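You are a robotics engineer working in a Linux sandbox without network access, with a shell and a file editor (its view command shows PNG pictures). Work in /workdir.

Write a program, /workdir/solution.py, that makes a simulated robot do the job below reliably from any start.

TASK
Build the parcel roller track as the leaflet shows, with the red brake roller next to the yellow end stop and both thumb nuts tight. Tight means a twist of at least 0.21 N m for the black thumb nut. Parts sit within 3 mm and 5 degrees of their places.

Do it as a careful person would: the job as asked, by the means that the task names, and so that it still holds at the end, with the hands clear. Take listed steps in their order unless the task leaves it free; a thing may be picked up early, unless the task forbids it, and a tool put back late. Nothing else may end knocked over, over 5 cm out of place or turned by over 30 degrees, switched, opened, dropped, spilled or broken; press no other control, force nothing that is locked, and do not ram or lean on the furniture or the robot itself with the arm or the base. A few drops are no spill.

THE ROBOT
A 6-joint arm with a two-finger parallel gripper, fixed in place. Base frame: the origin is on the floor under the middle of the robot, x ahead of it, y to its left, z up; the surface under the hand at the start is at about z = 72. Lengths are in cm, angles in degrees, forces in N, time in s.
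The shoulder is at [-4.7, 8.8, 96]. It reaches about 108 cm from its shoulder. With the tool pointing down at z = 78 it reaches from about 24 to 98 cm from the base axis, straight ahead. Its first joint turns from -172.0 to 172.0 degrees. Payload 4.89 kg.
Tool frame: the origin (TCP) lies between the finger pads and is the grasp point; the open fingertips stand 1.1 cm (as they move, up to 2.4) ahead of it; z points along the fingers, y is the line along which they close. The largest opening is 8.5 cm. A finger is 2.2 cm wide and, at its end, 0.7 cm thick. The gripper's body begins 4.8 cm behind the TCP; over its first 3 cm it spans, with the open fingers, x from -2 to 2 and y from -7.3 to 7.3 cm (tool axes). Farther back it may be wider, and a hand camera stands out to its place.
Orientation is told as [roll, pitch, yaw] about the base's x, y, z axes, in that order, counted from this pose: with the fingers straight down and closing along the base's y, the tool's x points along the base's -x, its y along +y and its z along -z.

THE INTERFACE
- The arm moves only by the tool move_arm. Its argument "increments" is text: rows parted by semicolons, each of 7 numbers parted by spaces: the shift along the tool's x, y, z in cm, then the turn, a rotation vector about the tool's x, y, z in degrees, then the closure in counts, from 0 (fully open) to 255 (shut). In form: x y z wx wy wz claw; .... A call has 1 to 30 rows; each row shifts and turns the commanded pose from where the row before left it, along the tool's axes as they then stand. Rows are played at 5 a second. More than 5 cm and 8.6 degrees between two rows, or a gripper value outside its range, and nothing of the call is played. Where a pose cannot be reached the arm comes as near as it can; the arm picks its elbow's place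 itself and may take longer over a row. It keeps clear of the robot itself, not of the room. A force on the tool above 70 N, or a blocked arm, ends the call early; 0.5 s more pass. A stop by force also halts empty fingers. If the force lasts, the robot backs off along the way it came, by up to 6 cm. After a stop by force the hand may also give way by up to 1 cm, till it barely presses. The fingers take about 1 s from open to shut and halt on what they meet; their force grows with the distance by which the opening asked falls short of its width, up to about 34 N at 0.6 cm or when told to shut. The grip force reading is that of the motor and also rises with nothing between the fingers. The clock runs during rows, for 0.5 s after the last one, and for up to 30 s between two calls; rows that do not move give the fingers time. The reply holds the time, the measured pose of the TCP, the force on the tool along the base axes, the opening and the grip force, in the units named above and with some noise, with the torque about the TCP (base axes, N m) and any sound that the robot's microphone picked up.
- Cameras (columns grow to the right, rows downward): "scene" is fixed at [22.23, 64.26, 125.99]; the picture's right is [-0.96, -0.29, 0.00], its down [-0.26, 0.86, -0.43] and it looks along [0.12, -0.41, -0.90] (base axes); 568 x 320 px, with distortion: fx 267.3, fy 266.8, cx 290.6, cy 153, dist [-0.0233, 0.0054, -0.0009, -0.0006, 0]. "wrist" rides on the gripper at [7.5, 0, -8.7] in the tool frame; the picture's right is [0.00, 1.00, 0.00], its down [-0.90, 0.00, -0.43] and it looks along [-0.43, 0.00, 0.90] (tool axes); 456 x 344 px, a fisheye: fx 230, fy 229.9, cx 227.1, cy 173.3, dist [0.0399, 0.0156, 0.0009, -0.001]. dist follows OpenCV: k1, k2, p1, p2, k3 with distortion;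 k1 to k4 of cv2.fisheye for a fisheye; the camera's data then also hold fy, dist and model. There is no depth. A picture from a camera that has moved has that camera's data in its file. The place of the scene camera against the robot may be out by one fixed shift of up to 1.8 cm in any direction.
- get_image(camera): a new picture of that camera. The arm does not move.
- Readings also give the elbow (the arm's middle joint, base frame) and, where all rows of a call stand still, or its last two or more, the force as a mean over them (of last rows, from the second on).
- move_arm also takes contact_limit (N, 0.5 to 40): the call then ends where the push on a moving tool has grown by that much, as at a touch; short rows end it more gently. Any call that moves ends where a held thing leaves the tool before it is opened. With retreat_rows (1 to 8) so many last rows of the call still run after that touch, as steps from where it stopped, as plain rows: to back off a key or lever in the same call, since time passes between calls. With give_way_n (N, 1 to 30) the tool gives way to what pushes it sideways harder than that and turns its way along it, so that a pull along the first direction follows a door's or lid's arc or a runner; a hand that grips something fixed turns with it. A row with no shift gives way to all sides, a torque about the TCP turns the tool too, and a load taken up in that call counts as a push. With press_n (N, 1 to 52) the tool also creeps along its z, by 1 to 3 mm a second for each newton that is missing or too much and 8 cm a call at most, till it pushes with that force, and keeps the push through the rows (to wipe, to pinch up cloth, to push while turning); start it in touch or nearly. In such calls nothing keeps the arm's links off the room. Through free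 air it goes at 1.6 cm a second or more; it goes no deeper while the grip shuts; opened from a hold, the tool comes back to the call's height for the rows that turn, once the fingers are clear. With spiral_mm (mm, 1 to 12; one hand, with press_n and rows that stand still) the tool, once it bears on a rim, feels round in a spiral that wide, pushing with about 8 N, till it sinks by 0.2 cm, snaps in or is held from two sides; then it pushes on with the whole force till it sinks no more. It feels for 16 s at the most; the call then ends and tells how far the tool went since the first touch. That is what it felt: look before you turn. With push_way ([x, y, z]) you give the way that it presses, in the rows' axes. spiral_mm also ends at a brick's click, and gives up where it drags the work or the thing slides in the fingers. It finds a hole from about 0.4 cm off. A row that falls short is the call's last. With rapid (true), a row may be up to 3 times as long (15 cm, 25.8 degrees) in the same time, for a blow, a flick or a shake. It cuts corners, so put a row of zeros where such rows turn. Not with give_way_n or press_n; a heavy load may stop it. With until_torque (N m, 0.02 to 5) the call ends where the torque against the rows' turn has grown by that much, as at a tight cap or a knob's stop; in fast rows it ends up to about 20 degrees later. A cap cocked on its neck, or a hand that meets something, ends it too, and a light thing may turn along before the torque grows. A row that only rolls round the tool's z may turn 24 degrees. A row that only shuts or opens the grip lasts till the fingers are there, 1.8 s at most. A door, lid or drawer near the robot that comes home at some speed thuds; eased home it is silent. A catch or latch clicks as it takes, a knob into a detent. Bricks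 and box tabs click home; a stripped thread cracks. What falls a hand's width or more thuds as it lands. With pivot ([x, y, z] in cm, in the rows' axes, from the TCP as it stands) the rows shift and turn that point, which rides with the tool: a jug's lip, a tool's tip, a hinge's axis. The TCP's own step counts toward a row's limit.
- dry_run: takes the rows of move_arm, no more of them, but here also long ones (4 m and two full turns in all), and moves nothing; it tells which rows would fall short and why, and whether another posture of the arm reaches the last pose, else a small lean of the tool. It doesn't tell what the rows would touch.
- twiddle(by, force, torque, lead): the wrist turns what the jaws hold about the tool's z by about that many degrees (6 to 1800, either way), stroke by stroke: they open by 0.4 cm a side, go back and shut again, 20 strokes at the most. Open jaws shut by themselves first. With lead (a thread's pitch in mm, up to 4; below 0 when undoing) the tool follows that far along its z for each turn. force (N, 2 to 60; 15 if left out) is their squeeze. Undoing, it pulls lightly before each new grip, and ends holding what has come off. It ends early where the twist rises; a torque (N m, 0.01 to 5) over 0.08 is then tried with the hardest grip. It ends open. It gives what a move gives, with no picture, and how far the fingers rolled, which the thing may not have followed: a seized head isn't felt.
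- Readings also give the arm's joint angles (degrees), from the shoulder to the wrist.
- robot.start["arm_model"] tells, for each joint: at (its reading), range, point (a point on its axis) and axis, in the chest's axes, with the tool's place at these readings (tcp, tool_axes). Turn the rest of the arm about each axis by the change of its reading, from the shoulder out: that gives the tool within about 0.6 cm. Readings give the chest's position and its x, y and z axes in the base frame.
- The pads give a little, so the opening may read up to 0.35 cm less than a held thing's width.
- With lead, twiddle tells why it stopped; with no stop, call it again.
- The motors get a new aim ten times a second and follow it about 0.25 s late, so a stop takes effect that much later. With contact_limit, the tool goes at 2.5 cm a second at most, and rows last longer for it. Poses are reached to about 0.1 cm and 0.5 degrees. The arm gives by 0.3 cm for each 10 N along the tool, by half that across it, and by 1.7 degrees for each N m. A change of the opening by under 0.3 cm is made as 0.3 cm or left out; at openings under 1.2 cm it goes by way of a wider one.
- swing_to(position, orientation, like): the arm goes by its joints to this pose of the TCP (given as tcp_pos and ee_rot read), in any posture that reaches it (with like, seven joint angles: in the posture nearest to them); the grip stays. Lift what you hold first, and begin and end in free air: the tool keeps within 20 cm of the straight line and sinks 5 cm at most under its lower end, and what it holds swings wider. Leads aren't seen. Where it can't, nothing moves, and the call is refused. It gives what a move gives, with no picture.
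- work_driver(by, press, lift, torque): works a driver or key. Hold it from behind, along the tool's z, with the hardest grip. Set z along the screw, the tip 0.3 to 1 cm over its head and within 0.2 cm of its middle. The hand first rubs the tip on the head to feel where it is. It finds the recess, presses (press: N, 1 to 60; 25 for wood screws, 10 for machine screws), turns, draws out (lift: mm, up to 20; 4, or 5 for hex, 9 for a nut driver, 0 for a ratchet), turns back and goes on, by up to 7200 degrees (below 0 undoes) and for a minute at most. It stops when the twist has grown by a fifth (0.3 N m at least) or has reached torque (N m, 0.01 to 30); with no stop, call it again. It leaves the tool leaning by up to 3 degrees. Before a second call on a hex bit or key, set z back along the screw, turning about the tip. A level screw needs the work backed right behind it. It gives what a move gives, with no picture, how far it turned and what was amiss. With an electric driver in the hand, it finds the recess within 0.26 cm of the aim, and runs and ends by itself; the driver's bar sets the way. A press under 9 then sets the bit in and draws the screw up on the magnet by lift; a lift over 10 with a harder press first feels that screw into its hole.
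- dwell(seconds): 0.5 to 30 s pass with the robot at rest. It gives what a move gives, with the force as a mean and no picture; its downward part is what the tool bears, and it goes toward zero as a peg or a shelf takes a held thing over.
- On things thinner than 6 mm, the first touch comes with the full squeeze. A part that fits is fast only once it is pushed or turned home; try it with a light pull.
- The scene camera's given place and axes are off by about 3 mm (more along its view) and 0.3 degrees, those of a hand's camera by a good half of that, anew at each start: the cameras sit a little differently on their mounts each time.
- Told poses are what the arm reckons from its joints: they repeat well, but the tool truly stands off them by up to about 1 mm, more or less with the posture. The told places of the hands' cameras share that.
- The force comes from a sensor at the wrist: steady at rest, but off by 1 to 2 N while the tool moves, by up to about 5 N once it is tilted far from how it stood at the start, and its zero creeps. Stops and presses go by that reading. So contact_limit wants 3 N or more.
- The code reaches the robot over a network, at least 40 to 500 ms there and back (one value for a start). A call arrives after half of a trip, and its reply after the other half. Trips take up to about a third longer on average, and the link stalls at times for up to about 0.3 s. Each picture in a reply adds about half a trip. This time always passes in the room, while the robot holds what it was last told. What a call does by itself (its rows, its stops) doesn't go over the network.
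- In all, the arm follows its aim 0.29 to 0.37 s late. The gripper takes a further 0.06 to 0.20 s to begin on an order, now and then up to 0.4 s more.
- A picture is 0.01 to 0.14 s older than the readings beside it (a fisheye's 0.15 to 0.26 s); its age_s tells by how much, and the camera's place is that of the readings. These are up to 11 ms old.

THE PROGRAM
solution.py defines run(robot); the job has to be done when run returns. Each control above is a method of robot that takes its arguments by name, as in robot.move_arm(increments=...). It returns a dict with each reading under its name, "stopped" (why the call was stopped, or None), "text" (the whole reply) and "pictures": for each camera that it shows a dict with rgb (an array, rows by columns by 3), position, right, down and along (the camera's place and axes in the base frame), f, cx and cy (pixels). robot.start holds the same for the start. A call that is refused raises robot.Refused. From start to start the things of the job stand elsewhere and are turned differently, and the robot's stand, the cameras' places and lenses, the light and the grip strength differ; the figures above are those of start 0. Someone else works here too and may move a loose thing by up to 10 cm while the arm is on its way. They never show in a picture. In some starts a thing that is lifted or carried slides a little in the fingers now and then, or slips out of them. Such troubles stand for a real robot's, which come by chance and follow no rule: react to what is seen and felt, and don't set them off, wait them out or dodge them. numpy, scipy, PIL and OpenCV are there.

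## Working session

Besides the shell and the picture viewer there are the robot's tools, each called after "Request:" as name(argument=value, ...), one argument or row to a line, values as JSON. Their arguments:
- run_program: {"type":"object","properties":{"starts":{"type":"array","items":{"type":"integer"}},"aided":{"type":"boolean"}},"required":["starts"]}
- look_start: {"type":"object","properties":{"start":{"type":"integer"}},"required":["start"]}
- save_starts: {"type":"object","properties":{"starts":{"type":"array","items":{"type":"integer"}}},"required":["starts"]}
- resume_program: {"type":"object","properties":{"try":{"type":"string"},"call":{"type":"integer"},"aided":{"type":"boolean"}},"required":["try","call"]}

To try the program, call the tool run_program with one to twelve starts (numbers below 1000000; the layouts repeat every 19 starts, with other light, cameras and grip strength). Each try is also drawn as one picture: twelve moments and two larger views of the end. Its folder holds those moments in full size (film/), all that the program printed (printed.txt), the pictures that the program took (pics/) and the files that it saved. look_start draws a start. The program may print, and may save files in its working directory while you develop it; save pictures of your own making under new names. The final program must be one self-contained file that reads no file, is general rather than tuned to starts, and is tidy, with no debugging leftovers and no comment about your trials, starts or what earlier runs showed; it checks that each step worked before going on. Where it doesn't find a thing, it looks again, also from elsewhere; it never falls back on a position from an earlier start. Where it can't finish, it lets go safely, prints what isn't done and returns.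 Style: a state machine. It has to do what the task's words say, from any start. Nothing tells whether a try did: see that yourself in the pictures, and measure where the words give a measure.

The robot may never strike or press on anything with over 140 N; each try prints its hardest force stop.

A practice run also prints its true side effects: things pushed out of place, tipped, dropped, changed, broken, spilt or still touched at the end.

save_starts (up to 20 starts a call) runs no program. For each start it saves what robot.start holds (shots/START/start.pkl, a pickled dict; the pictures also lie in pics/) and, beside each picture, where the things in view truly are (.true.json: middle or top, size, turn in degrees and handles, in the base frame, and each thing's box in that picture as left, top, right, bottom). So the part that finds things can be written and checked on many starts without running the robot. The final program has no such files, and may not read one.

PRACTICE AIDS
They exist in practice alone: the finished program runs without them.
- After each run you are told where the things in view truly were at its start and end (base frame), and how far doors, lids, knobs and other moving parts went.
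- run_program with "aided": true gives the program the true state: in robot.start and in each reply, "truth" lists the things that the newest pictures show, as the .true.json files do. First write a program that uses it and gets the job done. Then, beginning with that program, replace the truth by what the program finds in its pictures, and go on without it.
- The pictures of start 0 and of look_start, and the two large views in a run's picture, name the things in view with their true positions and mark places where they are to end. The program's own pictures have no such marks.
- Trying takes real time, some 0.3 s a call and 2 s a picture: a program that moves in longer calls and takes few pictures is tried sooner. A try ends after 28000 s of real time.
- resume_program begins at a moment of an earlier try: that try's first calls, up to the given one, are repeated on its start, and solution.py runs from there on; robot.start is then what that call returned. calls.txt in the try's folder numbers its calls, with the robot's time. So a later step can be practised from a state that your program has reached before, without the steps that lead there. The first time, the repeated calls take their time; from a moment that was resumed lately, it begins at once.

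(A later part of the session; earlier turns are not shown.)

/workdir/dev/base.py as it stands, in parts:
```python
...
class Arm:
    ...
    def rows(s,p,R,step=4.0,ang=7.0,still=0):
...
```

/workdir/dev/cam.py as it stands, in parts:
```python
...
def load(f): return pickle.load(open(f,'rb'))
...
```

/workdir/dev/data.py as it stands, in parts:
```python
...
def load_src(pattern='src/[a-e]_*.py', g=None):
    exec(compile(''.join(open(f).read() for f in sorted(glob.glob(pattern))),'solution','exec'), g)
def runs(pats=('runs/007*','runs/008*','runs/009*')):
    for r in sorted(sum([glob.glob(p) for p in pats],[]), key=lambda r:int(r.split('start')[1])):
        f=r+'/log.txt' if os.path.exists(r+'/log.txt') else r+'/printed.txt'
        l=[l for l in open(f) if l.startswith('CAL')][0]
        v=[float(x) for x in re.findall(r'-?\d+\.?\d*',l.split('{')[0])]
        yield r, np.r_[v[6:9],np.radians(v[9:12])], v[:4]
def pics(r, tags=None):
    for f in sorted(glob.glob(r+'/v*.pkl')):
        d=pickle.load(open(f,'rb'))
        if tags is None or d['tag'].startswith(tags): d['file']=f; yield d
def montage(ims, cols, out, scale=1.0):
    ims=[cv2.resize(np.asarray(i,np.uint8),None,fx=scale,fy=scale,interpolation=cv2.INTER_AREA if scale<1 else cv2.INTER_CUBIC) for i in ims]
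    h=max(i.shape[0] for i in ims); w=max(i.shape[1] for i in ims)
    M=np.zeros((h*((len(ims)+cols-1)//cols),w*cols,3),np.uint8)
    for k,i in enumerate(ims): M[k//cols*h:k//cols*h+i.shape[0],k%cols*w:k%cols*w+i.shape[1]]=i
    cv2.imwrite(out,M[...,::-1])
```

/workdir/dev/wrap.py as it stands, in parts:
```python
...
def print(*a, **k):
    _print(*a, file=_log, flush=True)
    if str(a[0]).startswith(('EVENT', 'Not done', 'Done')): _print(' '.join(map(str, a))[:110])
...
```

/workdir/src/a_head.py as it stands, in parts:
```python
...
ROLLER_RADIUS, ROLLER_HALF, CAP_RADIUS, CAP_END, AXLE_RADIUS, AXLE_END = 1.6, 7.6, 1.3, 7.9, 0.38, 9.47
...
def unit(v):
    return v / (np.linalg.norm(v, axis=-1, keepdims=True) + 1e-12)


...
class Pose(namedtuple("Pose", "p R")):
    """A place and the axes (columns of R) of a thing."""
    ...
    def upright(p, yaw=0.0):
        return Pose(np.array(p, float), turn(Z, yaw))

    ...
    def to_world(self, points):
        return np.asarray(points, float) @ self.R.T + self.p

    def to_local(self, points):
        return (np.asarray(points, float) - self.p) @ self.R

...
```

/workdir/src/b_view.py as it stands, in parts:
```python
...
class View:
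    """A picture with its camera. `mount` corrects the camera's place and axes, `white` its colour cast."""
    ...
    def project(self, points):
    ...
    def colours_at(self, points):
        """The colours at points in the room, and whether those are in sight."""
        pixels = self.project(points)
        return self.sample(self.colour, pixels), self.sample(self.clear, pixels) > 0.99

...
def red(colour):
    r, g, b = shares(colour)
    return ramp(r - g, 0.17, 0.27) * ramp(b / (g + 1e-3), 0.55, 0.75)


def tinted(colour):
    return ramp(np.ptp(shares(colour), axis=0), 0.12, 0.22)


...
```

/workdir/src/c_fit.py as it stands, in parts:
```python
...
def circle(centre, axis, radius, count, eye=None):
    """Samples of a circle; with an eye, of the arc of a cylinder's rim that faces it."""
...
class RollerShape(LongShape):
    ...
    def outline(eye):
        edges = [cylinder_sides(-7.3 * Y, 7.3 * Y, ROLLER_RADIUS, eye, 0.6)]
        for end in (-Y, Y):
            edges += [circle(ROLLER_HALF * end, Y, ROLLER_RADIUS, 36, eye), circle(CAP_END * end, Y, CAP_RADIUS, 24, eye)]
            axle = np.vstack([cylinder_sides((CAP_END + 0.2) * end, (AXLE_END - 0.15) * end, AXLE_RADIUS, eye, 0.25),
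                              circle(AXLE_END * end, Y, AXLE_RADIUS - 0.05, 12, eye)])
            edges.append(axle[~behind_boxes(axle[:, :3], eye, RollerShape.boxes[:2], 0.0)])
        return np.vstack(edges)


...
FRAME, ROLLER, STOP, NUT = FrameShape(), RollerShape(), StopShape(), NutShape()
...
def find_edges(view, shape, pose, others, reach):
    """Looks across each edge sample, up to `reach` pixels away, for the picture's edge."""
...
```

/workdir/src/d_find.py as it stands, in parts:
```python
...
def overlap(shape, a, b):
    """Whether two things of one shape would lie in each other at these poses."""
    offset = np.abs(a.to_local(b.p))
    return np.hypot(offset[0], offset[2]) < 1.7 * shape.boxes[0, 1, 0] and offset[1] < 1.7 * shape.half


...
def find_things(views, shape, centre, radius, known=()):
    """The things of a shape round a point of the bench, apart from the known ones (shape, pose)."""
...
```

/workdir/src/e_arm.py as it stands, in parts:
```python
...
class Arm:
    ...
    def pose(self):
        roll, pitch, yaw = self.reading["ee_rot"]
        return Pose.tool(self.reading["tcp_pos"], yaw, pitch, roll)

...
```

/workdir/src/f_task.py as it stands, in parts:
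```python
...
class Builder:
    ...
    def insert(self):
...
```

Request:
run_program(
  starts=[38,39,40,41,42,43,44,47,49,50,51,55],
  aided=true,
)

```text
start 38: the program ran to its end; ended at 41 s after 26 calls; force stops 0; side effects: none; picture: runs/013_start38/film.png
truly, at the start (base frame, cm): roller track frame middle [43.8, 52.8, 76.8], turned -2.0 degrees; steel track roller middle [-2.5, 49.7, 74.8], turned 0.0 degrees; steel track roller middle [8.7, 49.8, 74.8], turned 0.0 degrees; steel track roller middle [14.3, 49.8, 74.8], turned 0.0 degrees; steel track roller middle [19.9, 49.8, 74.8], turned 0.0 degrees; red brake roller middle [3.1, 49.7, 74.8], turned 0.0 degrees; yellow end stop middle [66.7, 50.4, 73.8], turned -1.0 degrees; black thumb nut middle [73.6, 46.3, 73.2], turned -91.0 degrees; black thumb nut middle [73.8, 54.3, 73.2], turned -91.0 degrees; roller cradle middle [8.7, 49.8, 73.8], turned 0.0 degrees; roller track leaflet middle [55.4, 81.5, 85.3], turned -12.0 degrees
truly, at the end (base frame, cm): roller track frame middle [43.8, 52.8, 76.8], turned -2.0 degrees; steel track roller middle [-2.5, 49.7, 74.8], turned 0.0 degrees; steel track roller middle [8.7, 49.8, 74.8], turned 0.0 degrees; steel track roller middle [14.3, 49.8, 74.8], turned 0.0 degrees; steel track roller middle [19.9, 49.8, 74.8], turned 0.0 degrees; red brake roller middle [3.1, 49.7, 74.8], turned 0.0 degrees; yellow end stop middle [66.7, 50.4, 73.8], turned -1.0 degrees; black thumb nut middle [73.6, 46.3, 73.2], turned -91.0 degrees; black thumb nut middle [73.8, 54.3, 73.2], turned -91.0 degrees; end stop tray middle [70.2, 50.4, 72.4], turned -1.0 degrees; red tape gun middle [88.6, 50.3, 74.9], turned 92.0 degrees;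 new waybill label middle [101.5, 44.5, 79.5], turned 0.0 degrees; label feeder middle [101.5, 47.1, 75.7], turned 0.0 degrees; roller track leaflet middle [55.4, 81.5, 85.3], turned -12.0 degrees; orange t-shirt middle [93.6, 84.5, 74.8], its own corners (two of the hem, then the upper outer ends) [[91.8, 78.2, 72.2], [100.5, 81.0, 72.2], [103.2, 84.1, 72.1], [85.4, 80.1, 72.1]], the middle of its top edge [95.7, 94.5, 72.2], 21% lying open

start 39: the program ran to its end; ended at 42 s after 27 calls; force stops 0; side effects: none; picture: runs/013_start39/film.png
truly, at the start (base frame, cm): roller track frame middle [60.1, 25.6, 76.8], turned -52.0 degrees; steel track roller middle [32.6, 63.0, 74.8], turned -49.0 degrees; steel track roller middle [40.0, 54.5, 74.8], turned -49.0 degrees; steel track roller middle [43.6, 50.3, 74.8], turned -49.0 degrees; steel track roller middle [47.3, 46.1, 74.8], turned -49.0 degrees; red brake roller middle [36.3, 58.8, 74.8], turned -49.0 degrees; yellow end stop middle [80.8, 13.1, 73.8], turned -44.0 degrees; black thumb nut middle [83.0, 5.3, 73.2], turned -134.0 degrees; black thumb nut middle [88.6, 11.1, 73.2], turned -134.0 degrees; roller cradle middle [40.0, 54.5, 73.8], turned -49.0 degrees
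truly, at the end (base frame, cm): roller track frame middle [60.1, 25.6, 76.8], turned -52.0 degrees; steel track roller middle [32.6, 63.0, 74.8], turned -49.0 degrees; steel track roller middle [40.0, 54.5, 74.8], turned -49.0 degrees; steel track roller middle [43.6, 50.3, 74.8], turned -49.0 degrees; steel track roller middle [47.3, 46.1, 74.8], turned -49.0 degrees; red brake roller middle [36.3, 58.8, 74.8], turned -49.0 degrees; yellow end stop middle [80.8, 13.1, 73.8], turned -44.0 degrees; black thumb nut middle [83.0, 5.3, 73.2], turned -134.0 degrees; black thumb nut middle [88.6, 11.1, 73.2], turned -134.0 degrees; end stop tray middle [83.3, 10.6, 72.4], turned -44.0 degrees; red tape gun middle [94.7, -2.3, 74.9], turned 47.0 degrees; new waybill label middle [99.7, -15.5, 79.5], turned -45.0 degrees; label feeder middle [101.5, -13.7, 75.7], turned -45.0 degrees; roller track leaflet middle [86.8, 45.5, 85.3], turned -58.0 degrees

start 40: the program ran to its end; ended at 42 s after 27 calls; force stops 0; side effects: none; picture: runs/013_start40/film.png
truly, at the start (base frame, cm): roller track frame middle [45.8, 68.4, 76.8], turned 1.0 degrees; steel track roller middle [0.5, 64.2, 74.8], turned 11.0 degrees; steel track roller middle [11.5, 66.2, 74.8], turned 11.0 degrees; steel track roller middle [17.0, 67.2, 74.8], turned 11.0 degrees; steel track roller middle [22.5, 68.3, 74.8], turned 11.0 degrees; red brake roller middle [6.0, 65.2, 74.8], turned 11.0 degrees; yellow end stop middle [68.0, 65.0, 73.8], turned 0.0 degrees; black thumb nut middle [75.0, 61.0, 73.2], turned -90.0 degrees; black thumb nut middle [75.0, 69.0, 73.2], turned -90.0 degrees
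truly, at the end (base frame, cm): roller track frame middle [45.8, 68.4, 76.8], turned 1.0 degrees; steel track roller middle [0.5, 64.2, 74.8], turned 11.0 degrees; steel track roller middle [11.5, 66.2, 74.8], turned 11.0 degrees; steel track roller middle [17.0, 67.2, 74.8], turned 11.0 degrees; steel track roller middle [22.5, 68.3, 74.8], turned 11.0 degrees; red brake roller middle [6.0, 65.2, 74.8], turned 11.0 degrees; yellow end stop middle [68.0, 65.0, 73.8], turned 0.0 degrees; black thumb nut middle [75.0, 61.0, 73.2], turned -90.0 degrees; black thumb nut middle [75.0, 69.0, 73.2], turned -90.0 degrees; end stop tray middle [71.5, 65.0, 72.4], turned 0.0 degrees; red tape gun middle [88.6, 65.4, 74.9], turned 92.0 degrees; new waybill label middle [101.5, 59.5, 79.5], turned 0.0 degrees; label feeder middle [101.5, 62.1, 75.7], turned 0.0 degrees; roller track leaflet middle [46.2, 93.8, 85.3], turned -2.0 degrees

start 41: the program ran to its end; ended at 41 s after 27 calls; force stops 0; side effects: none; picture: runs/013_start41/film.png
truly, at the start (base frame, cm): roller track frame middle [39.8, 69.1, 76.8], turned -4.0 degrees; steel track roller middle [-5.2, 67.6, 74.8], turned -10.0 degrees; steel track roller middle [5.9, 65.8, 74.8], turned -10.0 degrees; steel track roller middle [11.4, 64.8, 74.8], turned -10.0 degrees; steel track roller middle [16.9, 63.9, 74.8], turned -10.0 degrees; red brake roller middle [0.3, 66.7, 74.8], turned -10.0 degrees; yellow end stop middle [63.0, 63.3, 73.8], turned 1.0 degrees; black thumb nut middle [70.0, 59.4, 73.2], turned -89.0 degrees; black thumb nut middle [69.9, 67.4, 73.2], turned -89.0 degrees; roller cradle middle [5.9, 65.8, 73.8], turned -10.0 degrees
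truly, at the end (base frame, cm): roller track frame middle [39.8, 69.1, 76.8], turned -4.0 degrees; steel track roller middle [-5.2, 67.6, 74.8], turned -10.0 degrees; steel track roller middle [5.9, 65.8, 74.8], turned -10.0 degrees; steel track roller middle [11.4, 64.8, 74.8], turned -10.0 degrees; steel track roller middle [16.9, 63.9, 74.8], turned -10.0 degrees; red brake roller middle [0.3, 66.7, 74.8], turned -10.0 degrees; yellow end stop middle [63.0, 63.3, 73.8], turned 1.0 degrees; black thumb nut middle [70.0, 59.4, 73.2], turned -89.0 degrees; black thumb nut middle [69.9, 67.4, 73.2], turned -89.0 degrees; end stop tray middle [66.5, 63.3, 72.4], turned 1.0 degrees; red tape gun middle [83.6, 65.3, 74.9], turned 92.0 degrees; new waybill label middle [96.5, 59.5, 79.5], turned 0.0 degrees; roller track leaflet middle [49.0, 92.6, 85.3], turned -5.0 degrees; label feeder middle [96.5, 62.1, 75.7], turned 0.0 degrees; new brown carton back bottom flap middle [60.5, 72.1, 51.2], turned to 0.0 degrees (shut 90.0, open 0.0)
truly, parts that move: new brown carton left bottom flap turns from 90 (shut) to 0 (open) degrees: 0 at the start, 0 to 0 on the way, 0 at the end; new brown carton front bottom flap turns from 90 (shut) to 0 (open) degrees: 0 at the start, 0 to 0 on the way, 0 at the end; new brown carton back bottom flap turns from 90 (shut) to 0 (open) degrees: 0 at the start, 0 to 0 on the way, 0 at the end

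start 42: the program ran to its end; ended at 42 s after 27 calls; force stops 0; side effects: none; picture: runs/013_start42/film.png
truly, at the start (base frame, cm): roller track frame middle [65.0, 29.4, 76.8], turned -48.0 degrees; steel track roller middle [40.9, 68.2, 74.8], turned -49.0 degrees; steel track roller middle [48.3, 59.8, 74.8], turned -49.0 degrees; steel track roller middle [52.0, 55.6, 74.8], turned -49.0 degrees; steel track roller middle [55.7, 51.4, 74.8], turned -49.0 degrees; red brake roller middle [44.6, 64.0, 74.8], turned -49.0 degrees; yellow end stop middle [83.4, 15.6, 73.8], turned -45.0 degrees; black thumb nut middle [85.6, 7.8, 73.2], turned -135.0 degrees; black thumb nut middle [91.2, 13.5, 73.2], turned -135.0 degrees; end stop tray middle [85.9, 13.1, 72.4], turned -45.0 degrees
truly, at the end (base frame, cm): roller track frame middle [65.0, 29.4, 76.8], turned -48.0 degrees; steel track roller middle [40.9, 68.2, 74.8], turned -49.0 degrees; steel track roller middle [48.3, 59.8, 74.8], turned -49.0 degrees; steel track roller middle [52.0, 55.6, 74.8], turned -49.0 degrees; steel track roller middle [55.7, 51.4, 74.8], turned -49.0 degrees; red brake roller middle [44.6, 64.0, 74.8], turned -49.0 degrees; yellow end stop middle [83.4, 15.6, 73.8], turned -45.0 degrees; black thumb nut middle [85.6, 7.8, 73.2], turned -135.0 degrees; black thumb nut middle [91.2, 13.5, 73.2], turned -135.0 degrees; red tape gun middle [98.2, 1.3, 74.9], turned 47.0 degrees; end stop tray middle [85.9, 13.1, 72.4], turned -45.0 degrees; new waybill label middle [103.2, -12.0, 79.5], turned -45.0 degrees; label feeder middle [105.1, -10.2, 75.7], turned -45.0 degrees; roller track leaflet middle [98.6, 43.5, 85.3], turned -42.0 degrees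; orange t-shirt middle [125.9, 21.9, 74.8], its own corners (two of the hem, then the upper outer ends) [[120.2, 18.7, 72.2], [128.4, 14.5, 72.2], [132.5, 14.8, 72.1], [117.0, 24.6, 72.1]], the middle of its top edge [134.5, 27.5, 72.2], 21% lying open

start 43: the program ran to its end; ended at 76 s after 44 calls; force stops 0; side effects: none; picture: runs/013_start43/film.png
truly, at the start (base frame, cm): roller track frame middle [34.5, 59.0, 76.8], turned 3.0 degrees; steel track roller middle [-11.9, 53.1, 74.8], turned 1.0 degrees; steel track roller middle [-0.7, 53.3, 74.8], turned 1.0 degrees; steel track roller middle [4.9, 53.3, 74.8], turned 1.0 degrees; steel track roller middle [10.5, 53.4, 74.8], turned 1.0 degrees; red brake roller middle [-6.3, 53.2, 74.8], turned 1.0 degrees; yellow end stop middle [58.0, 60.2, 73.8], turned 2.0 degrees; black thumb nut middle [65.2, 56.5, 73.2], turned -88.0 degrees; black thumb nut middle [64.9, 64.5, 73.2], turned -88.0 degrees; end stop tray middle [61.5, 60.4, 72.4], turned 2.0 degrees
truly, at the end (base frame, cm): roller track frame middle [34.5, 59.0, 76.8], turned 3.0 degrees; steel track roller middle [-11.9, 53.1, 74.8], turned 1.0 degrees; steel track roller middle [-0.7, 53.3, 74.8], turned 1.0 degrees; steel track roller middle [4.9, 53.3, 74.8], turned 1.0 degrees; steel track roller middle [10.5, 53.4, 74.8], turned 1.0 degrees; red brake roller middle [-6.3, 53.2, 74.8], turned 1.0 degrees; yellow end stop middle [58.0, 60.2, 73.8], turned 2.0 degrees; black thumb nut middle [65.2, 56.5, 73.2], turned -88.0 degrees; black thumb nut middle [64.9, 64.5, 73.2], turned -88.0 degrees; red tape gun middle [78.6, 60.3, 74.9], turned 92.0 degrees; end stop tray middle [61.5, 60.4, 72.4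], turned 2.0 degrees; new waybill label middle [91.5, 54.5, 79.5], turned 0.0 degrees; label feeder middle [91.5, 57.1, 75.7], turned 0.0 degrees; orange t-shirt middle [83.6, 94.5, 74.8], its own corners (two of the hem, then the upper outer ends) [[81.8, 88.2, 72.2], [90.5, 91.0, 72.2], [93.2, 94.1, 72.1], [75.4, 90.1, 72.1]], the middle of its top edge [85.7, 104.5, 72.2], 21% lying open
EVENT CALIBRATE>FIND_FRAME None

start 44: the program ran to its end; ended at 44 s after 26 calls; force stops 0; side effects: none; picture: runs/013_start44/film.png
truly, at the start (base frame, cm): roller track frame middle [40.0, 66.0, 76.8], turned 0.0 degrees; steel track roller middle [-6.0, 63.0, 74.8], turned 4.0 degrees; steel track roller middle [5.2, 63.7, 74.8], turned 4.0 degrees; steel track roller middle [10.8, 64.1, 74.8], turned 4.0 degrees; steel track roller middle [16.3, 64.4, 74.8], turned 4.0 degrees; red brake roller middle [-0.4, 63.4, 74.8], turned 4.0 degrees; yellow end stop middle [62.7, 63.7, 73.8], turned 2.0 degrees; black thumb nut middle [69.9, 59.9, 73.2], turned -88.0 degrees; black thumb nut middle [69.6, 67.9, 73.2], turned -88.0 degrees
truly, at the end (base frame, cm): roller track frame middle [40.0, 66.0, 76.8], turned 0.0 degrees; steel track roller middle [-6.0, 63.0, 74.8], turned 4.0 degrees; steel track roller middle [5.2, 63.7, 74.8], turned 4.0 degrees; steel track roller middle [10.8, 64.1, 74.8], turned 4.0 degrees; steel track roller middle [16.3, 64.4, 74.8], turned 4.0 degrees; red brake roller middle [-0.4, 63.4, 74.8], turned 4.0 degrees; yellow end stop middle [62.7, 63.7, 73.8], turned 2.0 degrees; black thumb nut middle [69.9, 59.9, 73.2], turned -88.0 degrees; black thumb nut middle [69.6, 67.9, 73.2], turned -88.0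 degrees; end stop tray middle [66.2, 63.8, 72.4], turned 2.0 degrees; red tape gun middle [83.6, 65.3, 74.9], turned 92.0 degrees; new waybill label middle [96.5, 59.5, 79.5], turned 0.0 degrees; roller track leaflet middle [52.1, 92.3, 85.3], turned 6.0 degrees; label feeder middle [96.5, 62.1, 75.7], turned 0.0 degrees

start 47: the program ran to its end; ended at 41 s after 26 calls; force stops 0; side effects: none; picture: runs/013_start47/film.png
truly, at the start (base frame, cm): roller track frame middle [39.5, 49.8, 76.8], turned -7.0 degrees; steel track roller middle [-6.2, 63.8, 74.8], turned 1.0 degrees; steel track roller middle [5.0, 64.0, 74.8], turned 1.0 degrees; steel track roller middle [10.6, 64.2, 74.8], turned 1.0 degrees; steel track roller middle [16.2, 64.3, 74.8], turned 1.0 degrees; red brake roller middle [-0.6, 63.9, 74.8], turned 1.0 degrees; yellow end stop middle [63.0, 55.0, 73.8], turned 0.0 degrees; black thumb nut middle [70.0, 51.0, 73.2], turned -90.0 degrees; black thumb nut middle [70.0, 59.0, 73.2], turned -90.0 degrees; roller cradle middle [5.0, 64.0, 73.8], turned 1.0 degrees
truly, at the end (base frame, cm): roller track frame middle [39.5, 49.8, 76.8], turned -7.0 degrees; steel track roller middle [-6.2, 63.8, 74.8], turned 1.0 degrees; steel track roller middle [5.0, 64.0, 74.8], turned 1.0 degrees; steel track roller middle [10.6, 64.2, 74.8], turned 1.0 degrees; steel track roller middle [16.2, 64.3, 74.8], turned 1.0 degrees; red brake roller middle [-0.6, 63.9, 74.8], turned 1.0 degrees; yellow end stop middle [63.0, 55.0, 73.8], turned 0.0 degrees; black thumb nut middle [70.0, 51.0, 73.2], turned -90.0 degrees; black thumb nut middle [70.0, 59.0, 73.2], turned -90.0 degrees; end stop tray middle [66.5, 55.0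, 72.4], turned 0.0 degrees; red tape gun middle [83.6, 55.3, 74.9], turned 92.0 degrees; new waybill label middle [96.5, 49.5, 79.5], turned 0.0 degrees; label feeder middle [96.5, 52.1, 75.7], turned 0.0 degrees

start 49: the program ran to its end; ended at 44 s after 26 calls; force stops 0; side effects: none; picture: runs/013_start49/film.png
truly, at the start (base frame, cm): roller track frame middle [38.0, 56.0, 76.8], turned 0.0 degrees; steel track roller middle [-6.4, 62.8, 74.8], turned -6.0 degrees; steel track roller middle [4.7, 61.7, 74.8], turned -6.0 degrees; steel track roller middle [10.3, 61.1, 74.8], turned -6.0 degrees; steel track roller middle [15.9, 60.6, 74.8], turned -6.0 degrees; red brake roller middle [-0.8, 62.2, 74.8], turned -6.0 degrees; yellow end stop middle [60.7, 59.9, 73.8], turned -2.0 degrees; black thumb nut middle [67.6, 55.6, 73.2], turned -92.0 degrees; black thumb nut middle [67.9, 63.6, 73.2], turned -92.0 degrees
truly, at the end (base frame, cm): roller track frame middle [38.0, 56.0, 76.8], turned 0.0 degrees; steel track roller middle [-6.4, 62.8, 74.8], turned -6.0 degrees; steel track roller middle [4.7, 61.7, 74.8], turned -6.0 degrees; steel track roller middle [10.3, 61.1, 74.8], turned -6.0 degrees; steel track roller middle [15.9, 60.6, 74.8], turned -6.0 degrees; red brake roller middle [-0.8, 62.2, 74.8], turned -6.0 degrees; yellow end stop middle [60.7, 59.9, 73.8], turned -2.0 degrees; black thumb nut middle [67.6, 55.6, 73.2], turned -92.0 degrees; black thumb nut middle [67.9, 63.6, 73.2], turned -92.0 degrees; end stop tray middle [64.2, 59.8, 72.4], turned -2.0 degrees; red tape gun middle [83.6, 60.3, 74.9], turned 92.0 degrees; new waybill label middle [96.5, 54.5, 79.5], turned 0.0 degrees; label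 feeder middle [96.5, 57.1, 75.7], turned 0.0 degrees; roller track leaflet middle [51.0, 85.1, 85.3], turned 6.0 degrees; orange t-shirt middle [88.6, 94.5, 74.8], its own corners (two of the hem, then the upper outer ends) [[86.8, 88.2, 72.2], [95.5, 91.0, 72.2], [98.2, 94.1, 72.1], [80.4, 90.1, 72.1]], the middle of its top edge [90.7, 104.5, 72.2], 21% lying open

start 50: the program ran to its end; ended at 48 s after 27 calls; force stops 0; side effects: none; picture: runs/013_start50/film.png
truly, at the start (base frame, cm): roller track frame middle [39.7, 68.0, 76.8], turned 6.0 degrees; steel track roller middle [-6.3, 76.7, 74.8], turned -2.0 degrees; steel track roller middle [4.9, 76.4, 74.8], turned -2.0 degrees; steel track roller middle [10.5, 76.3, 74.8], turned -2.0 degrees; steel track roller middle [16.1, 76.1, 74.8], turned -2.0 degrees; red brake roller middle [-0.7, 76.6, 74.8], turned -2.0 degrees; yellow end stop middle [63.0, 65.0, 73.8], turned 0.0 degrees; black thumb nut middle [70.0, 61.0, 73.2], turned -90.0 degrees; black thumb nut middle [70.0, 69.0, 73.2], turned -90.0 degrees
truly, at the end (base frame, cm): roller track frame middle [39.7, 68.0, 76.8], turned 6.0 degrees; steel track roller middle [-6.3, 76.7, 74.8], turned -2.0 degrees; steel track roller middle [4.9, 76.4, 74.8], turned -2.0 degrees; steel track roller middle [10.5, 76.3, 74.8], turned -2.0 degrees; steel track roller middle [16.1, 76.1, 74.8], turned -2.0 degrees; red brake roller middle [-0.7, 76.6, 74.8], turned -2.0 degrees; yellow end stop middle [63.0, 65.0, 73.8], turned 0.0 degrees; black thumb nut middle [70.0, 61.0, 73.2], turned -90.0 degrees; black thumb nut middle [70.0, 69.0, 73.2], turned -90.0 degrees; end stop tray middle [66.5, 65.0, 72.4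], turned 0.0 degrees; red tape gun middle [83.6, 65.4, 74.9], turned 92.0 degrees; roller track leaflet middle [49.8, 95.0, 85.3], turned 8.0 degrees; new waybill label middle [96.5, 59.5, 79.5], turned 0.0 degrees; label feeder middle [96.5, 62.1, 75.7], turned 0.0 degrees; orange t-shirt middle [88.6, 99.5, 74.8], its own corners (two of the hem, then the upper outer ends) [[86.8, 93.2, 72.2], [95.5, 96.0, 72.2], [98.2, 99.1, 72.1], [80.4, 95.1, 72.1]], the middle of its top edge [90.7, 109.5, 72.2], 21% lying open

start 51: the program ran to its end; ended at 43 s after 27 calls; force stops 0; side effects: none; picture: runs/013_start51/film.png
truly, at the start (base frame, cm): roller track frame middle [72.7, 31.7, 76.8], turned -52.0 degrees; steel track roller middle [37.7, 60.0, 74.8], turned -43.0 degrees; steel track roller middle [45.8, 52.3, 74.8], turned -43.0 degrees; steel track roller middle [49.9, 48.5, 74.8], turned -43.0 degrees; steel track roller middle [54.0, 44.6, 74.8], turned -43.0 degrees; red brake roller middle [41.8, 56.2, 74.8], turned -43.0 degrees; yellow end stop middle [89.0, 13.9, 73.8], turned -49.0 degrees; black thumb nut middle [90.5, 6.0, 73.2], turned -139.0 degrees; black thumb nut middle [96.6, 11.2, 73.2], turned -139.0 degrees; roller cradle middle [45.8, 52.3, 73.8], turned -43.0 degrees
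truly, at the end (base frame, cm): roller track frame middle [72.7, 31.7, 76.8], turned -52.0 degrees; steel track roller middle [45.8, 52.3, 74.8], turned -43.0 degrees; steel track roller middle [49.9, 48.5, 74.8], turned -43.0 degrees; steel track roller middle [54.0, 44.6, 74.8], turned -43.0 degrees; red brake roller middle [41.8, 56.2, 74.8], turned -43.0 degrees; yellow end stop middle [89.0, 13.9, 73.8], turned -49.0 degrees; black thumb nut middle [90.5, 6.0, 73.2], turned -139.0 degrees; black thumb nut middle [96.6, 11.2, 73.2], turned -139.0 degrees; end stop tray middle [91.3, 11.3, 72.4], turned -49.0 degrees; red tape gun middle [101.8, -2.3, 74.9], turned 47.0 degrees; new waybill label middle [106.8, -15.6, 79.5], turned -45.0 degrees; label feeder middle [108.6, -13.7, 75.7], turned -45.0 degrees; orange t-shirt middle [129.5, 18.3, 74.8], its own corners (two of the hem, then the upper outer ends) [[123.7, 15.1, 72.2], [131.9, 11.0, 72.2], [136.0, 11.2, 72.1], [120.5, 21.0, 72.1]], the middle of its top edge [138.0, 23.9, 72.2], 21% lying open; roller track leaflet middle [93.3, 49.3, 85.3], turned -51.0 degrees

start 55: the program ran to its end; ended at 41 s after 26 calls; force stops 0; side effects: none; picture: runs/013_start55/film.png
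truly, at the start (base frame, cm): roller track frame middle [34.6, 51.9, 76.8], turned 5.0 degrees; steel track roller middle [-12.3, 58.8, 74.8], turned -1.0 degrees; steel track roller middle [-1.1, 58.6, 74.8], turned -1.0 degrees; steel track roller middle [4.5, 58.5, 74.8], turned -1.0 degrees; steel track roller middle [10.1, 58.4, 74.8], turned -1.0 degrees; red brake roller middle [-6.7, 58.7, 74.8], turned -1.0 degrees; yellow end stop middle [58.6, 53.7, 73.8], turned 1.0 degrees; black thumb nut middle [65.6, 49.9, 73.2], turned -89.0 degrees; black thumb nut middle [65.5, 57.9, 73.2], turned -89.0 degrees; roller cradle middle [-1.1, 58.6, 73.8], turned -1.0 degrees
truly, at the end (base frame, cm): roller track frame middle [34.6, 51.9, 76.8], turned 5.0 degrees; steel track roller middle [-12.3, 58.8, 74.8], turned -1.0 degrees; steel track roller middle [-1.1, 58.6, 74.8], turned -1.0 degrees; steel track roller middle [4.5, 58.5, 74.8], turned -1.0 degrees; steel track roller middle [10.1, 58.4, 74.8], turned -1.0 degrees; red brake roller middle [-6.7, 58.7, 74.8], turned -1.0 degrees; yellow end stop middle [58.6, 53.7, 73.8], turned 1.0 degrees; black thumb nut middle [65.6, 49.9, 73.2], turned -89.0 degrees; black thumb nut middle [65.5, 57.9, 73.2], turned -89.0 degrees; end stop tray middle [62.1, 53.8, 72.4], turned 1.0 degrees; red tape gun middle [78.6, 50.3, 74.9], turned 92.0 degrees; new waybill label middle [91.5, 44.5, 79.5], turned 0.0 degrees; label feeder middle [91.5, 47.1, 75.7], turned 0.0 degrees; roller track leaflet middle [44.0, 82.2, 85.3], turned -16.0 degrees; orange t-shirt middle [83.6, 84.5, 74.8], its own corners (two of the hem, then the upper outer ends) [[81.8, 78.2, 72.2], [90.5, 81.0, 72.2], [93.2, 84.1, 72.1], [75.4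, 80.1, 72.1]], the middle of its top edge [85.7, 94.5, 72.2], 21% lying open
```

```bash
cd /workdir && export OMP_NUM_THREADS=1 && for r in runs/013*; do echo ${r#*start} $(grep -h -E 'frames|CAL ' $r/log.txt | sed 's/array//g'); done | cut -c1-220; cat > tmp/f2.py <<'E'
import sys; sys.path.insert(0,'dev'); from data import *
load_src(g=globals()); exec(os.environ.get('SET',''))
kind=sys.argv[1]; shape={'roller':ROLLER,'stop':STOP,'nut':NUT}[kind]
def cases():
    for r in sorted(glob.glob('runs/013*')):
        ds=list(pics(r,('cradle' if kind=='roller' else 'tray',)))
        yield r[14:],ds,ds[0]['mount'],ds[0]['white'],Pose(*ds[0]['frame'])
    if len(sys.argv)>2:
      for r,m,F in runs(('runs/010*',)):
        ds=list(pics(r,{'roller':('lost steel','lost brake'),'stop':('lost stop',),'nut':('lost nut',)}[kind]))
        for k in range(0,len(ds),2): yield r[14:]+'.%d'%k,ds[k:k+2],m,None,Pose.upright(F[:3],F[3])
if __name__=='__main__':
  TR=[];FA=[];tt=0;part=os.environ.get('PART')
  for n,(name,ds,m,w,F) in enumerate(cases()):
    if part and n%2!=int(part): continue
    views=[View(d,d['reading']['width'],m,w) for d in ds]; t0=time.time()
    c=np.mean([v.eye-3.5*unit(v.axes[1]*[1,1,0])*-1 for v in views],0); c[2]=F.p[2]
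    g=find_things(views,shape,c,20); tt+=time.time()-t0
    TT=list({tuple(t['centre']):t for d in ds for t in d['truth'] if t['name'].endswith(kind)}.values()); out=[]
    for t in TT:
        if np.linalg.norm(np.array(t['centre'])[:2]-c[:2])>17: continue
        dd=[np.linalg.norm(p.pose.p-t['centre']) for p in g]+[9]; k=int(np.argmin(dd))
        out.append('%s%.2f%s'%('' if g[k].name[:3]==t['name'][:3] or kind!='roller' else 'NAME',g[k].rating,'(%.1f)'%dd[k] if dd[k]>.3 else '') if dd[k]<2 else 'MISS'); TR.append(g[k].rating if dd[k]<.6 else 0)
    fs=[p for p in g if min([np.linalg.norm(p.pose.p-t['centre']) for t in TT]+[9])>2]; FA+=[p.rating for p in fs]
    if not os.environ.get('Q'): print(name,' '.join(out),'|',*['%.2f%s'%(p.rating,F.to_local(p.pose.p).round(0).astype(int)) for p in fs[:3]])
  TR=np.array(TR); print('true',len(TR),'missed',(TR==0).sum(),np.percentile(TR[TR>0],[0,10,50]).round(2),'false',len(FA),np.sort(FA)[::-1][:6].round(2),'time %.0f'%tt)
E
python3 tmp/f2.py roller > tmp/o1.txt & (python3 tmp/f2.py stop; python3 tmp/f2.py nut) | paste -sd';' > tmp/o2.txt; wait; cat tmp/o1.txt tmp/o2.txt
```

```text
38 frames [0.57 0.27 0.28 0.31] CAL [43.81 52.78 72.03] -2.3 (([ 0.07, 0.02, -0.3 ]), ([-0.13, -0.02, -0.19]))
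39 frames [0.81 0.44 0.32 0.15] CAL [60.19 25.57 71.97] -52.16 (([ 0.1 , -0.08, 0.08]), ([-0.25, 0.1 , -0.07]))
40 frames [0.76 0.34 0.25 0.18] CAL [45.78 68.5 72.08] 0.75 (([0.22, 0.02, 0.1 ]), ([-0.17, 0.2 , 0.13]))
41 frames [0.7 0.26 0.32 0.36] CAL [39.85 69.14 71.99] -3.44 (([-0.22, 0.12, -0.19]), ([ 0.02, 0.02, -0.06]))
42 frames [0.78 0.37 0.3 0.13] CAL [65.01 29.44 72.05] -47.32 (([ 0.04, 0.07, -0.01]), ([-0.2 , 0.22, 0.1 ]))
43 frames [0.36 0.33 0.11 0.34] CAL [36.94 58.94 72. ] -177.58 False frames [0.48 0.29 0.17 0.16] CAL [34.42 58.95 71.98] 2.62 (([-0.01, 0.11, -0.52]), ([-0.42, 0.04, 0.15]))
44 frames [0.44 0.33 0.24 0.46] CAL [39.96 66.01 71.91] -0.36 (([ 0.08, 0.02, -0.47]), ([-0.2 , 0.01, -0.21]))
47 frames [0.75 0.38 0.13 0.75] CAL [39.48 49.83 71.97] -6.6 (([ 0.12, 0.01, -0.14]), ([-0.12, 0.08, -0.26]))
49 frames [0.39 0.48 0.15 0.37] CAL [37.98 55.99 72.01] 0.43 (([-0.06, 0.02, -0.37]), ([-0.3 , 0.05, -0.16]))
50 frames [0.35 0.75 0.17 0.13] CAL [39.56 67.94 71.96] 6.19 (([0.1 , 0.09, 0.15]), ([-0.3 , 0.09, -0.26]))
51 frames [0.33 0.39 0.1 0.15] CAL [72.69 31.73 71.95] -52.41 (([ 0.03, 0.09, -0.27]), ([-0.24, 0.05, 0.13]))
55 frames [0.21 0.44 0.14 0.21] CAL [34.56 51.9 71.94] 4.79 (([-0.06, 0.01, -0.44]), ([-0.39, 0.16, -0.22]))
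38 0.46(1.0) 0.37(1.3) 0.52 0.50 0.61 | 0.47[-43  -5   4] 0.42[-33  -4   2] 0.40[-27  -3   5]
39 0.63 0.71 0.67 0.69 0.76 | 0.43[-33   2   4]
40 0.44 0.63 0.65 0.57 0.68 | 0.35[-45  -4   6]
41 0.47(0.9) MISS MISS 0.53 0.57(0.6) | 0.42[-31  -4   3]
42 0.63 0.64 0.66 0.68 0.73 | 0.62[-25   7   2] 0.47[-31   7   5]
43 0.48 0.56 MISS 0.54 0.66 | 0.51[-27  -4   4] 0.37[-33  -4   2]
44 0.45 0.62 0.57 0.59 0.69 | 0.40[-26  -2   5] 0.36[-11   0   3]
47 0.72 0.67 0.67 0.70 | 0.51[-44   7   5] 0.50[-27  10   1] 0.46[-33   9   2]
49 0.50 0.68 0.66 0.70 0.68 | 0.55[-31   5   4] 0.49[-25   4   4] 0.38[-10  -1   2]
50 0.64 0.43(1.9) MISS 0.65 | 0.52[-26  10   2] 0.44[-42  12   3] 0.37[-25   8   6]
51 MISS MISS MISS 0.47(0.5) 0.52 | 0.45[-30  -8   2] 0.43[-38 -10   7] 0.41[-43 -11   6]
55 0.65 0.60 0.61 0.64 | 0.54[-27   8   2] 0.51[-43   9   3] 0.37[-32   8   4]
true 57 missed 11 [0.44 0.5  0.64] false 32 [0.62 0.55 0.54 0.52 0.51 0.51] time 81
38 0.86 |;39 0.87 |;40 0.85 |;41 0.87 |;42 0.82 |;43 0.85 |;44 0.84 |;47 0.66 |;49 0.88 |;50 0.89 |;51 0.50 |;55 0.82 |;true 12 missed 0 [0.5  0.68 0.85] false 0 [] time 16;38 0.85 0.85 |;39 0.88 0.80 |;40 0.80 0.78 |;41 0.81 0.86 |;42 0.71 0.89 |;43 0.84 0.90 |;44 0.85 0.79 | 0.37[27  0  6];47 0.89 0.82 |;49 0.79 0.87 | 0.37[33 25  1];50 0.80 0.81 |;51 0.79 0.75 | 0.38[17 23  0];55 0.84 0.83 |;true 24 missed 0 [0.71 0.78 0.83] false 3 [0.38 0.37 0.37] time 12
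```

```bash
cd /workdir && export OMP_NUM_THREADS=1 && cat > tmp/g4.py <<'E'
import sys; sys.path.insert(0,'dev'); from data import *
load_src(g=globals()); ims=[]
for r in sys.argv[1:]:
    ds=list(pics('runs/013_start'+r,('cradle',))); F=Pose(*ds[0]['frame'])
    vs=[View(d,d['reading']['width'],d['mount'],d['white']) for d in ds]; print(r,vs[0].focal,vs[0].centre,vs[0].dist)
    for d,v in zip(ds,vs):
        im=cv2.resize((255*(d['rgb']/255.)**.7).astype(np.uint8),None,fx=2.4,fy=2.4,interpolation=cv2.INTER_CUBIC)
        for t in d['truth']:
            if t['name'].endswith('roller'):
                P=Pose.upright(t['centre'],t['yaw']); e=find_edges(v,ROLLER,P,(),2)
                for p,ok in zip(v.project(e.points),e.found&(abs(e.offsets)<.9)&e.aligned): cv2.circle(im,tuple(np.round(p*2.4+.7).astype(int)),1,(0,255,0) if ok else (255,0,0),-1)
        c=(v.project(np.mean([t['centre'] for t in d['truth'] if t['name'].endswith('roller')],0))*2.4).astype(int)
        x0=max(0,min(c[0]-310,1094-620)); y0=max(0,c[1]-220); ims.append(im[y0:y0+440,x0:x0+620])
montage(ims,2,'tmp/m.png')
E
python3 tmp/g4.py 51 41
```

```text
51 [230.  229.9] [227.1 173.3] [ 0.0399  0.0156  0.0009 -0.001   0.    ]
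41 [230.  229.9] [227.1 173.3] [ 0.0399  0.0156  0.0009 -0.001   0.    ]
```

View /workdir/tmp/m.png

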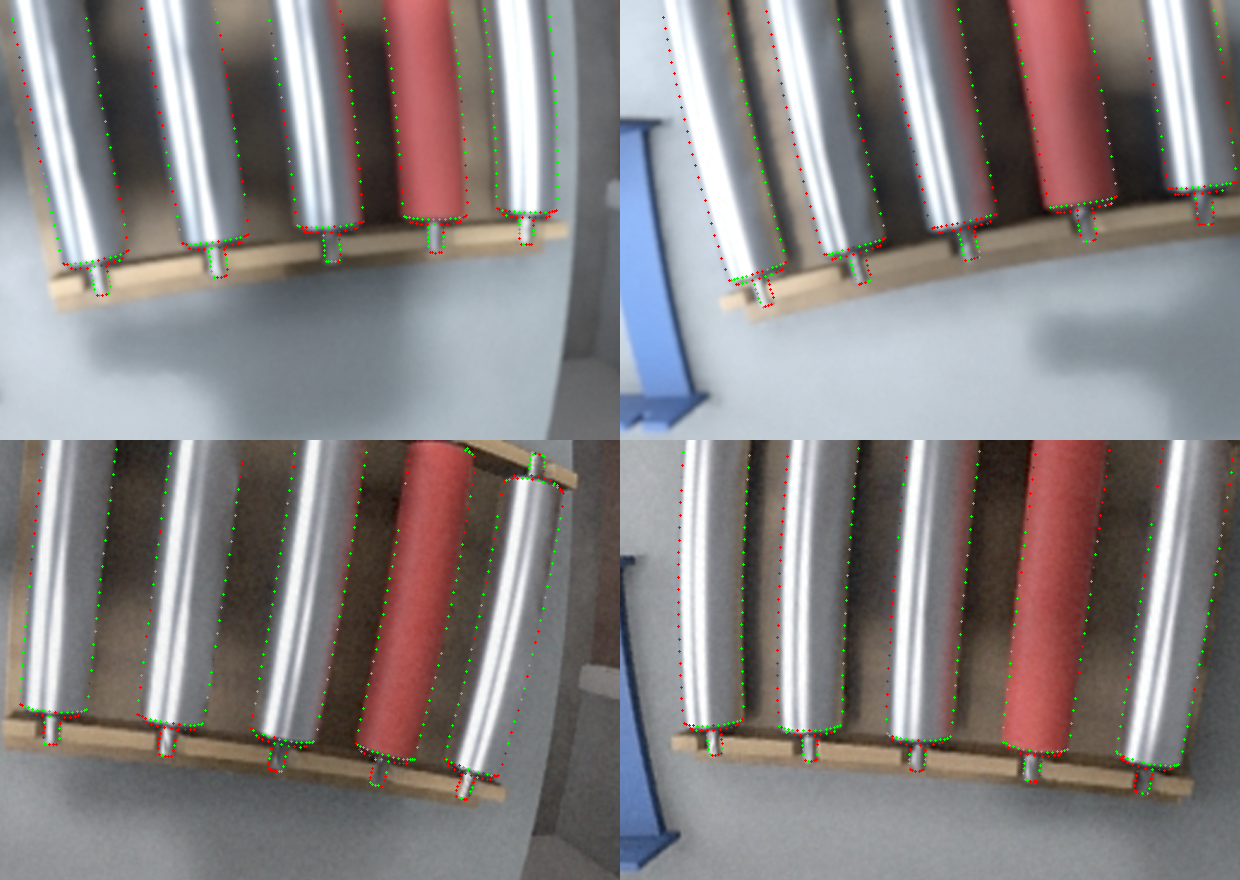

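```bash
cd /workdir && export OMP_NUM_THREADS=1 && python3 - <<'E'
p='src/c_fit.py'; s=open(p).read()
s=s.replace("""            edges += [circle(ROLLER_HALF * end, Y, ROLLER_RADIUS, 36, eye), circle(CAP_END * end, Y, CAP_RADIUS, 24, eye)]
""","""            edges.append(circle(ROLLER_HALF * end, Y, ROLLER_RADIUS, 36, eye))
            if np.linalg.norm(eye - CAP_END * end) < 17:
                edges.append(circle(CAP_END * end, Y, CAP_RADIUS, 24, eye))
""")
open(p,'w').write(s)
p='src/d_find.py'; s=open(p).read()
s=s.replace("< 1.7 * shape.boxes[0, 1, 0] and","< 1.85 * shape.boxes[0, 1, 0] and")
open(p,'w').write(s)
E
cat > tmp/c1.py <<'E'
import sys; sys.argv=[sys.argv[0],'roller','all']+sys.argv[1:]
src=open('tmp/f2.py').read().replace("if __name__=='__main__':","if 0:"); exec(src)
part=int(sys.argv[3]); out=[]
_id=identify
for n,(name,ds,m,w,F) in enumerate(cases()):
    if n%2!=part: continue
    views=[View(d,d['reading']['width'],m,w) for d in ds]; C=[]
    def identify(v,s,p,o=()):
        t=_id(v,s,p,o); C.append((tuple(p),t.rating)); return t
    c=np.mean([v.eye+3.5*unit(v.axes[1]*[1,1,0]) for v in views],0); c[2]=F.p[2]
    find_things(views,ROLLER,c,20); out.append((n,C))
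pickle.dump(out,open('tmp/cand%d.pk'%part,'wb'))
E
python3 tmp/c1.py 0 & python3 tmp/c1.py 1; wait
cat > tmp/c2.py <<'E'
import sys; sys.argv=[sys.argv[0],'roller','all']
src=open('tmp/f2.py').read().replace("if __name__=='__main__':","if 0:"); exec(src)
CAND=dict(sum([pickle.load(open('tmp/cand%d.pk'%k,'rb')) for k in (0,1)],[])); rows=[]
for n,(name,ds,m,w,F) in enumerate(cases()):
    views=[View(d,d['reading']['width'],m,w) for d in ds]
    TT=list({tuple(t['centre']):t for d in ds for t in d['truth'] if t['name'].endswith('roller')}.values()); seen=[]
    for p,rating in sorted(CAND[n],key=lambda c:-c[1]):
        P=Pose(*p)
        if rating<.25 or any(np.linalg.norm(P.p-q)<.3 for q in seen): continue
        seen.append(P.p); t=min(TT,key=lambda t:np.linalg.norm(P.p-t['centre'])); dist=np.linalg.norm(P.p-t['centre'])
        E=[find_edges(v,ROLLER,P,(),2) for v in views]; L=P.to_local(np.vstack([e.points for e in E])); H=np.concatenate([e.found&e.aligned&(abs(e.offsets)<.9) for e in E])
        y=L[:,1]; z=lambda k:(H[k].sum()+.5)/(k.sum()+1.5)
        sides=sorted([z((abs(y)<7.4)&(L[:,0]*s>0)) for s in (-1,1)]); rims=sorted([z((y*s>7.4)&(y*s<8)) for s in (-1,1)]); ax=sorted([z(y*s>8) for s in (-1,1)])
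        cols=np.vstack([c[k] for c,k in (v.colours_at(P.to_world(ROLLER.top)) for v in views)]+[np.ones((1,3))])
        sh=cols/(cols.sum(1,keepdims=True)+3); 
        rows.append((n,dist,rating,*sides,*rims,*ax,tinted(cols).mean(),red(cols).mean(),np.median(sh[:,0]-sh[:,2]),np.log(cols.mean()),(y>7.4).sum(),(y<-7.4).sum()))
np.save('tmp/feat.npy',np.array(rows))
E
python3 tmp/c2.py; cat > tmp/c3.py <<'E'
import numpy as np
A=np.load('tmp/feat.npy'); names='n dist rating side0 side1 rim0 rim1 ax0 ax1 tinted red r-b logb n1 n2'.split()
T=A[:,1]<.35; F=A[:,1]>1.5; M=~T&~F; print(T.sum(),M.sum(),F.sum()); steel=A[:,10]<.4
for k in range(2,13):
    f=lambda S:np.percentile(A[S&steel,k],[2,10,50,90,98]).round(2)
    print(names[k].ljust(7),'T',f(T),'M',f(M),'F',f(F))
E
python3 tmp/c3.py
```

```text
114 59 392
rating  T [0.51 0.55 0.65 0.71 0.74] M [0.28 0.32 0.42 0.51 0.58] F [0.26 0.27 0.34 0.42 0.49]
side0   T [0.53 0.65 0.8  0.92 0.94] M [0.15 0.21 0.41 0.63 0.72] F [0.01 0.11 0.31 0.54 0.68]
side1   T [0.77 0.84 0.93 0.98 0.98] M [0.36 0.45 0.69 0.9  0.95] F [0.26 0.35 0.58 0.86 0.97]
rim0    T [0.33 0.4  0.57 0.69 0.73] M [0.07 0.14 0.33 0.56 0.63] F [0.06 0.14 0.33 0.49 0.56]
rim1    T [0.51 0.54 0.7  0.85 0.91] M [0.3  0.39 0.52 0.7  0.72] F [0.22 0.33 0.51 0.69 0.85]
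ax0     T [0.16 0.26 0.41 0.53 0.63] M [0.02 0.06 0.24 0.42 0.45] F [0.02 0.02 0.11 0.33 0.42]
ax1     T [0.33 0.42 0.57 0.74 0.85] M [0.2  0.26 0.39 0.55 0.67] F [0.05 0.11 0.31 0.48 0.64]
tinted  T [0.   0.   0.   0.   0.01] M [0.   0.   0.   0.15 0.22] F [0.   0.   0.06 0.44 0.62]
red     T [0. 0. 0. 0. 0.] M [0.   0.   0.   0.   0.06] F [0.   0.   0.   0.   0.18]
r-b     T [-0.02 -0.01  0.    0.02  0.02] M [-0.03 -0.01  0.    0.02  0.04] F [-0.2  -0.07  0.    0.16  0.2 ]
logb    T [4.31 4.5  4.91 5.27 5.36] M [3.7  4.06 4.62 5.13 5.28] F [3.43 3.96 4.43 4.95 5.1 ]
```

```bash
cd /workdir && cat >> tmp/c3.py <<'E'
n,dist,rating,s0,s1,r0,r1,a0,a1,ti,rd,rb,lb,n1,n2=A.T
pen=np.where(steel,1-ti,1)
def show(name,v):
    t=np.sort(v[T]); print(name.ljust(14),'T',t[[0,2,5,11,57]].round(2),'F',np.sort(v[F])[::-1][[0,2,5,10,20,40]].round(2),'M',np.sort(v[M])[::-1][[0,2,5]].round(2),'F over T2/T5:',(v[F]>t[2]).sum(),(v[F]>t[5]).sum(),'M:',(v[M]>t[5]).sum())
show('old',rating)
show('6 zones',(s0*s1*r0*r1*a0*a1)**(1/6)*pen)
e0,e1=(r0+a0)/2,(r1+a1)/2
show('4 zones',(s0*s1*e0*e1)**(1/4)*pen)
show('4z nopen',(s0*s1*e0*e1)**(1/4))
show('s,s,rim,ax',(s0*s1*(r0+r1)/2*(a0+a1)/2)**(1/4)*pen)
show('min',(s0*e0)**(1/2)*pen)
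show('s0 s1 e0',(s0*s1*e0)**(1/3)*pen)
show('s0 e0 e1',(s0*e1*e0)**(1/3)*pen)
k=np.argsort(-((s0*s1*e0*e1)**(1/4)*pen)*F)[:6]; print(A[k].round(2)[:,:11])
E
python3 tmp/c3.py | tail -14
```

```text
s0 s1 e0       T [0.53 0.57 0.59 0.61 0.71] F [0.59 0.54 0.51 0.47 0.44 0.41] M [0.65 0.62 0.58] F over T2/T5: 1 1 M: 5
s0 e0 e1       T [0.46 0.48 0.51 0.54 0.64] F [0.44 0.42 0.41 0.4  0.38 0.35] M [0.6  0.57 0.55] F over T2/T5: 0 0 M: 10
[[2.10e+01 2.76e+00 4.70e-01 8.00e-01 9.60e-01 4.80e-01 6.30e-01 8.00e-02
  1.40e-01 0.00e+00 0.00e+00]
 [2.40e+01 4.20e+00 4.60e-01 6.80e-01 9.80e-01 4.90e-01 6.40e-01 2.00e-02
  1.40e-01 0.00e+00 0.00e+00]
 [0.00e+00 2.73e+00 5.10e-01 7.60e-01 9.80e-01 4.20e-01 4.30e-01 2.70e-01
  3.30e-01 1.40e-01 0.00e+00]
 [3.00e+00 3.18e+00 4.60e-01 6.40e-01 6.80e-01 3.30e-01 6.30e-01 2.00e-01
  3.30e-01 3.00e-02 0.00e+00]
 [4.00e+00 3.45e+00 5.40e-01 6.00e-01 7.00e-01 3.90e-01 7.80e-01 3.30e-01
  5.40e-01 1.80e-01 0.00e+00]
 [2.20e+01 2.01e+00 4.40e-01 6.20e-01 7.20e-01 5.60e-01 5.90e-01 1.10e-01
  1.10e-01 3.00e-02 0.00e+00]]
```

```bash
cd /workdir && python3 tmp/c3.py | sed -n '13,19p'
```

```text
old            T [0.48 0.52 0.53 0.56 0.66] F [0.56 0.51 0.51 0.47 0.45 0.42] M [0.65 0.62 0.59] F over T2/T5: 2 2 M: 11
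6 zones        T [0.41 0.48 0.51 0.55 0.63] F [0.44 0.42 0.42 0.41 0.38 0.35] M [0.62 0.59 0.55] F over T2/T5: 0 0 M: 10
4 zones        T [0.54 0.55 0.59 0.61 0.69] F [0.53 0.48 0.46 0.45 0.43 0.4 ] M [0.64 0.62 0.59] F over T2/T5: 0 0 M: 6
4z nopen       T [0.54 0.55 0.59 0.61 0.69] F [0.61 0.56 0.52 0.48 0.46 0.44] M [0.64 0.62 0.59] F over T2/T5: 3 1 M: 6
s,s,rim,ax     T [0.53 0.55 0.59 0.61 0.69] F [0.48 0.47 0.46 0.44 0.42 0.39] M [0.65 0.63 0.59] F over T2/T5: 0 0 M: 5
min            T [0.42 0.45 0.47 0.52 0.62] F [0.47 0.44 0.42 0.4  0.37 0.33] M [0.56 0.55 0.51] F over T2/T5: 1 0 M: 13
s0 s1 e0       T [0.53 0.57 0.59 0.61 0.71] F [0.59 0.54 0.51 0.47 0.44 0.41] M [0.65 0.62 0.58] F over T2/T5: 1 1 M: 5
```

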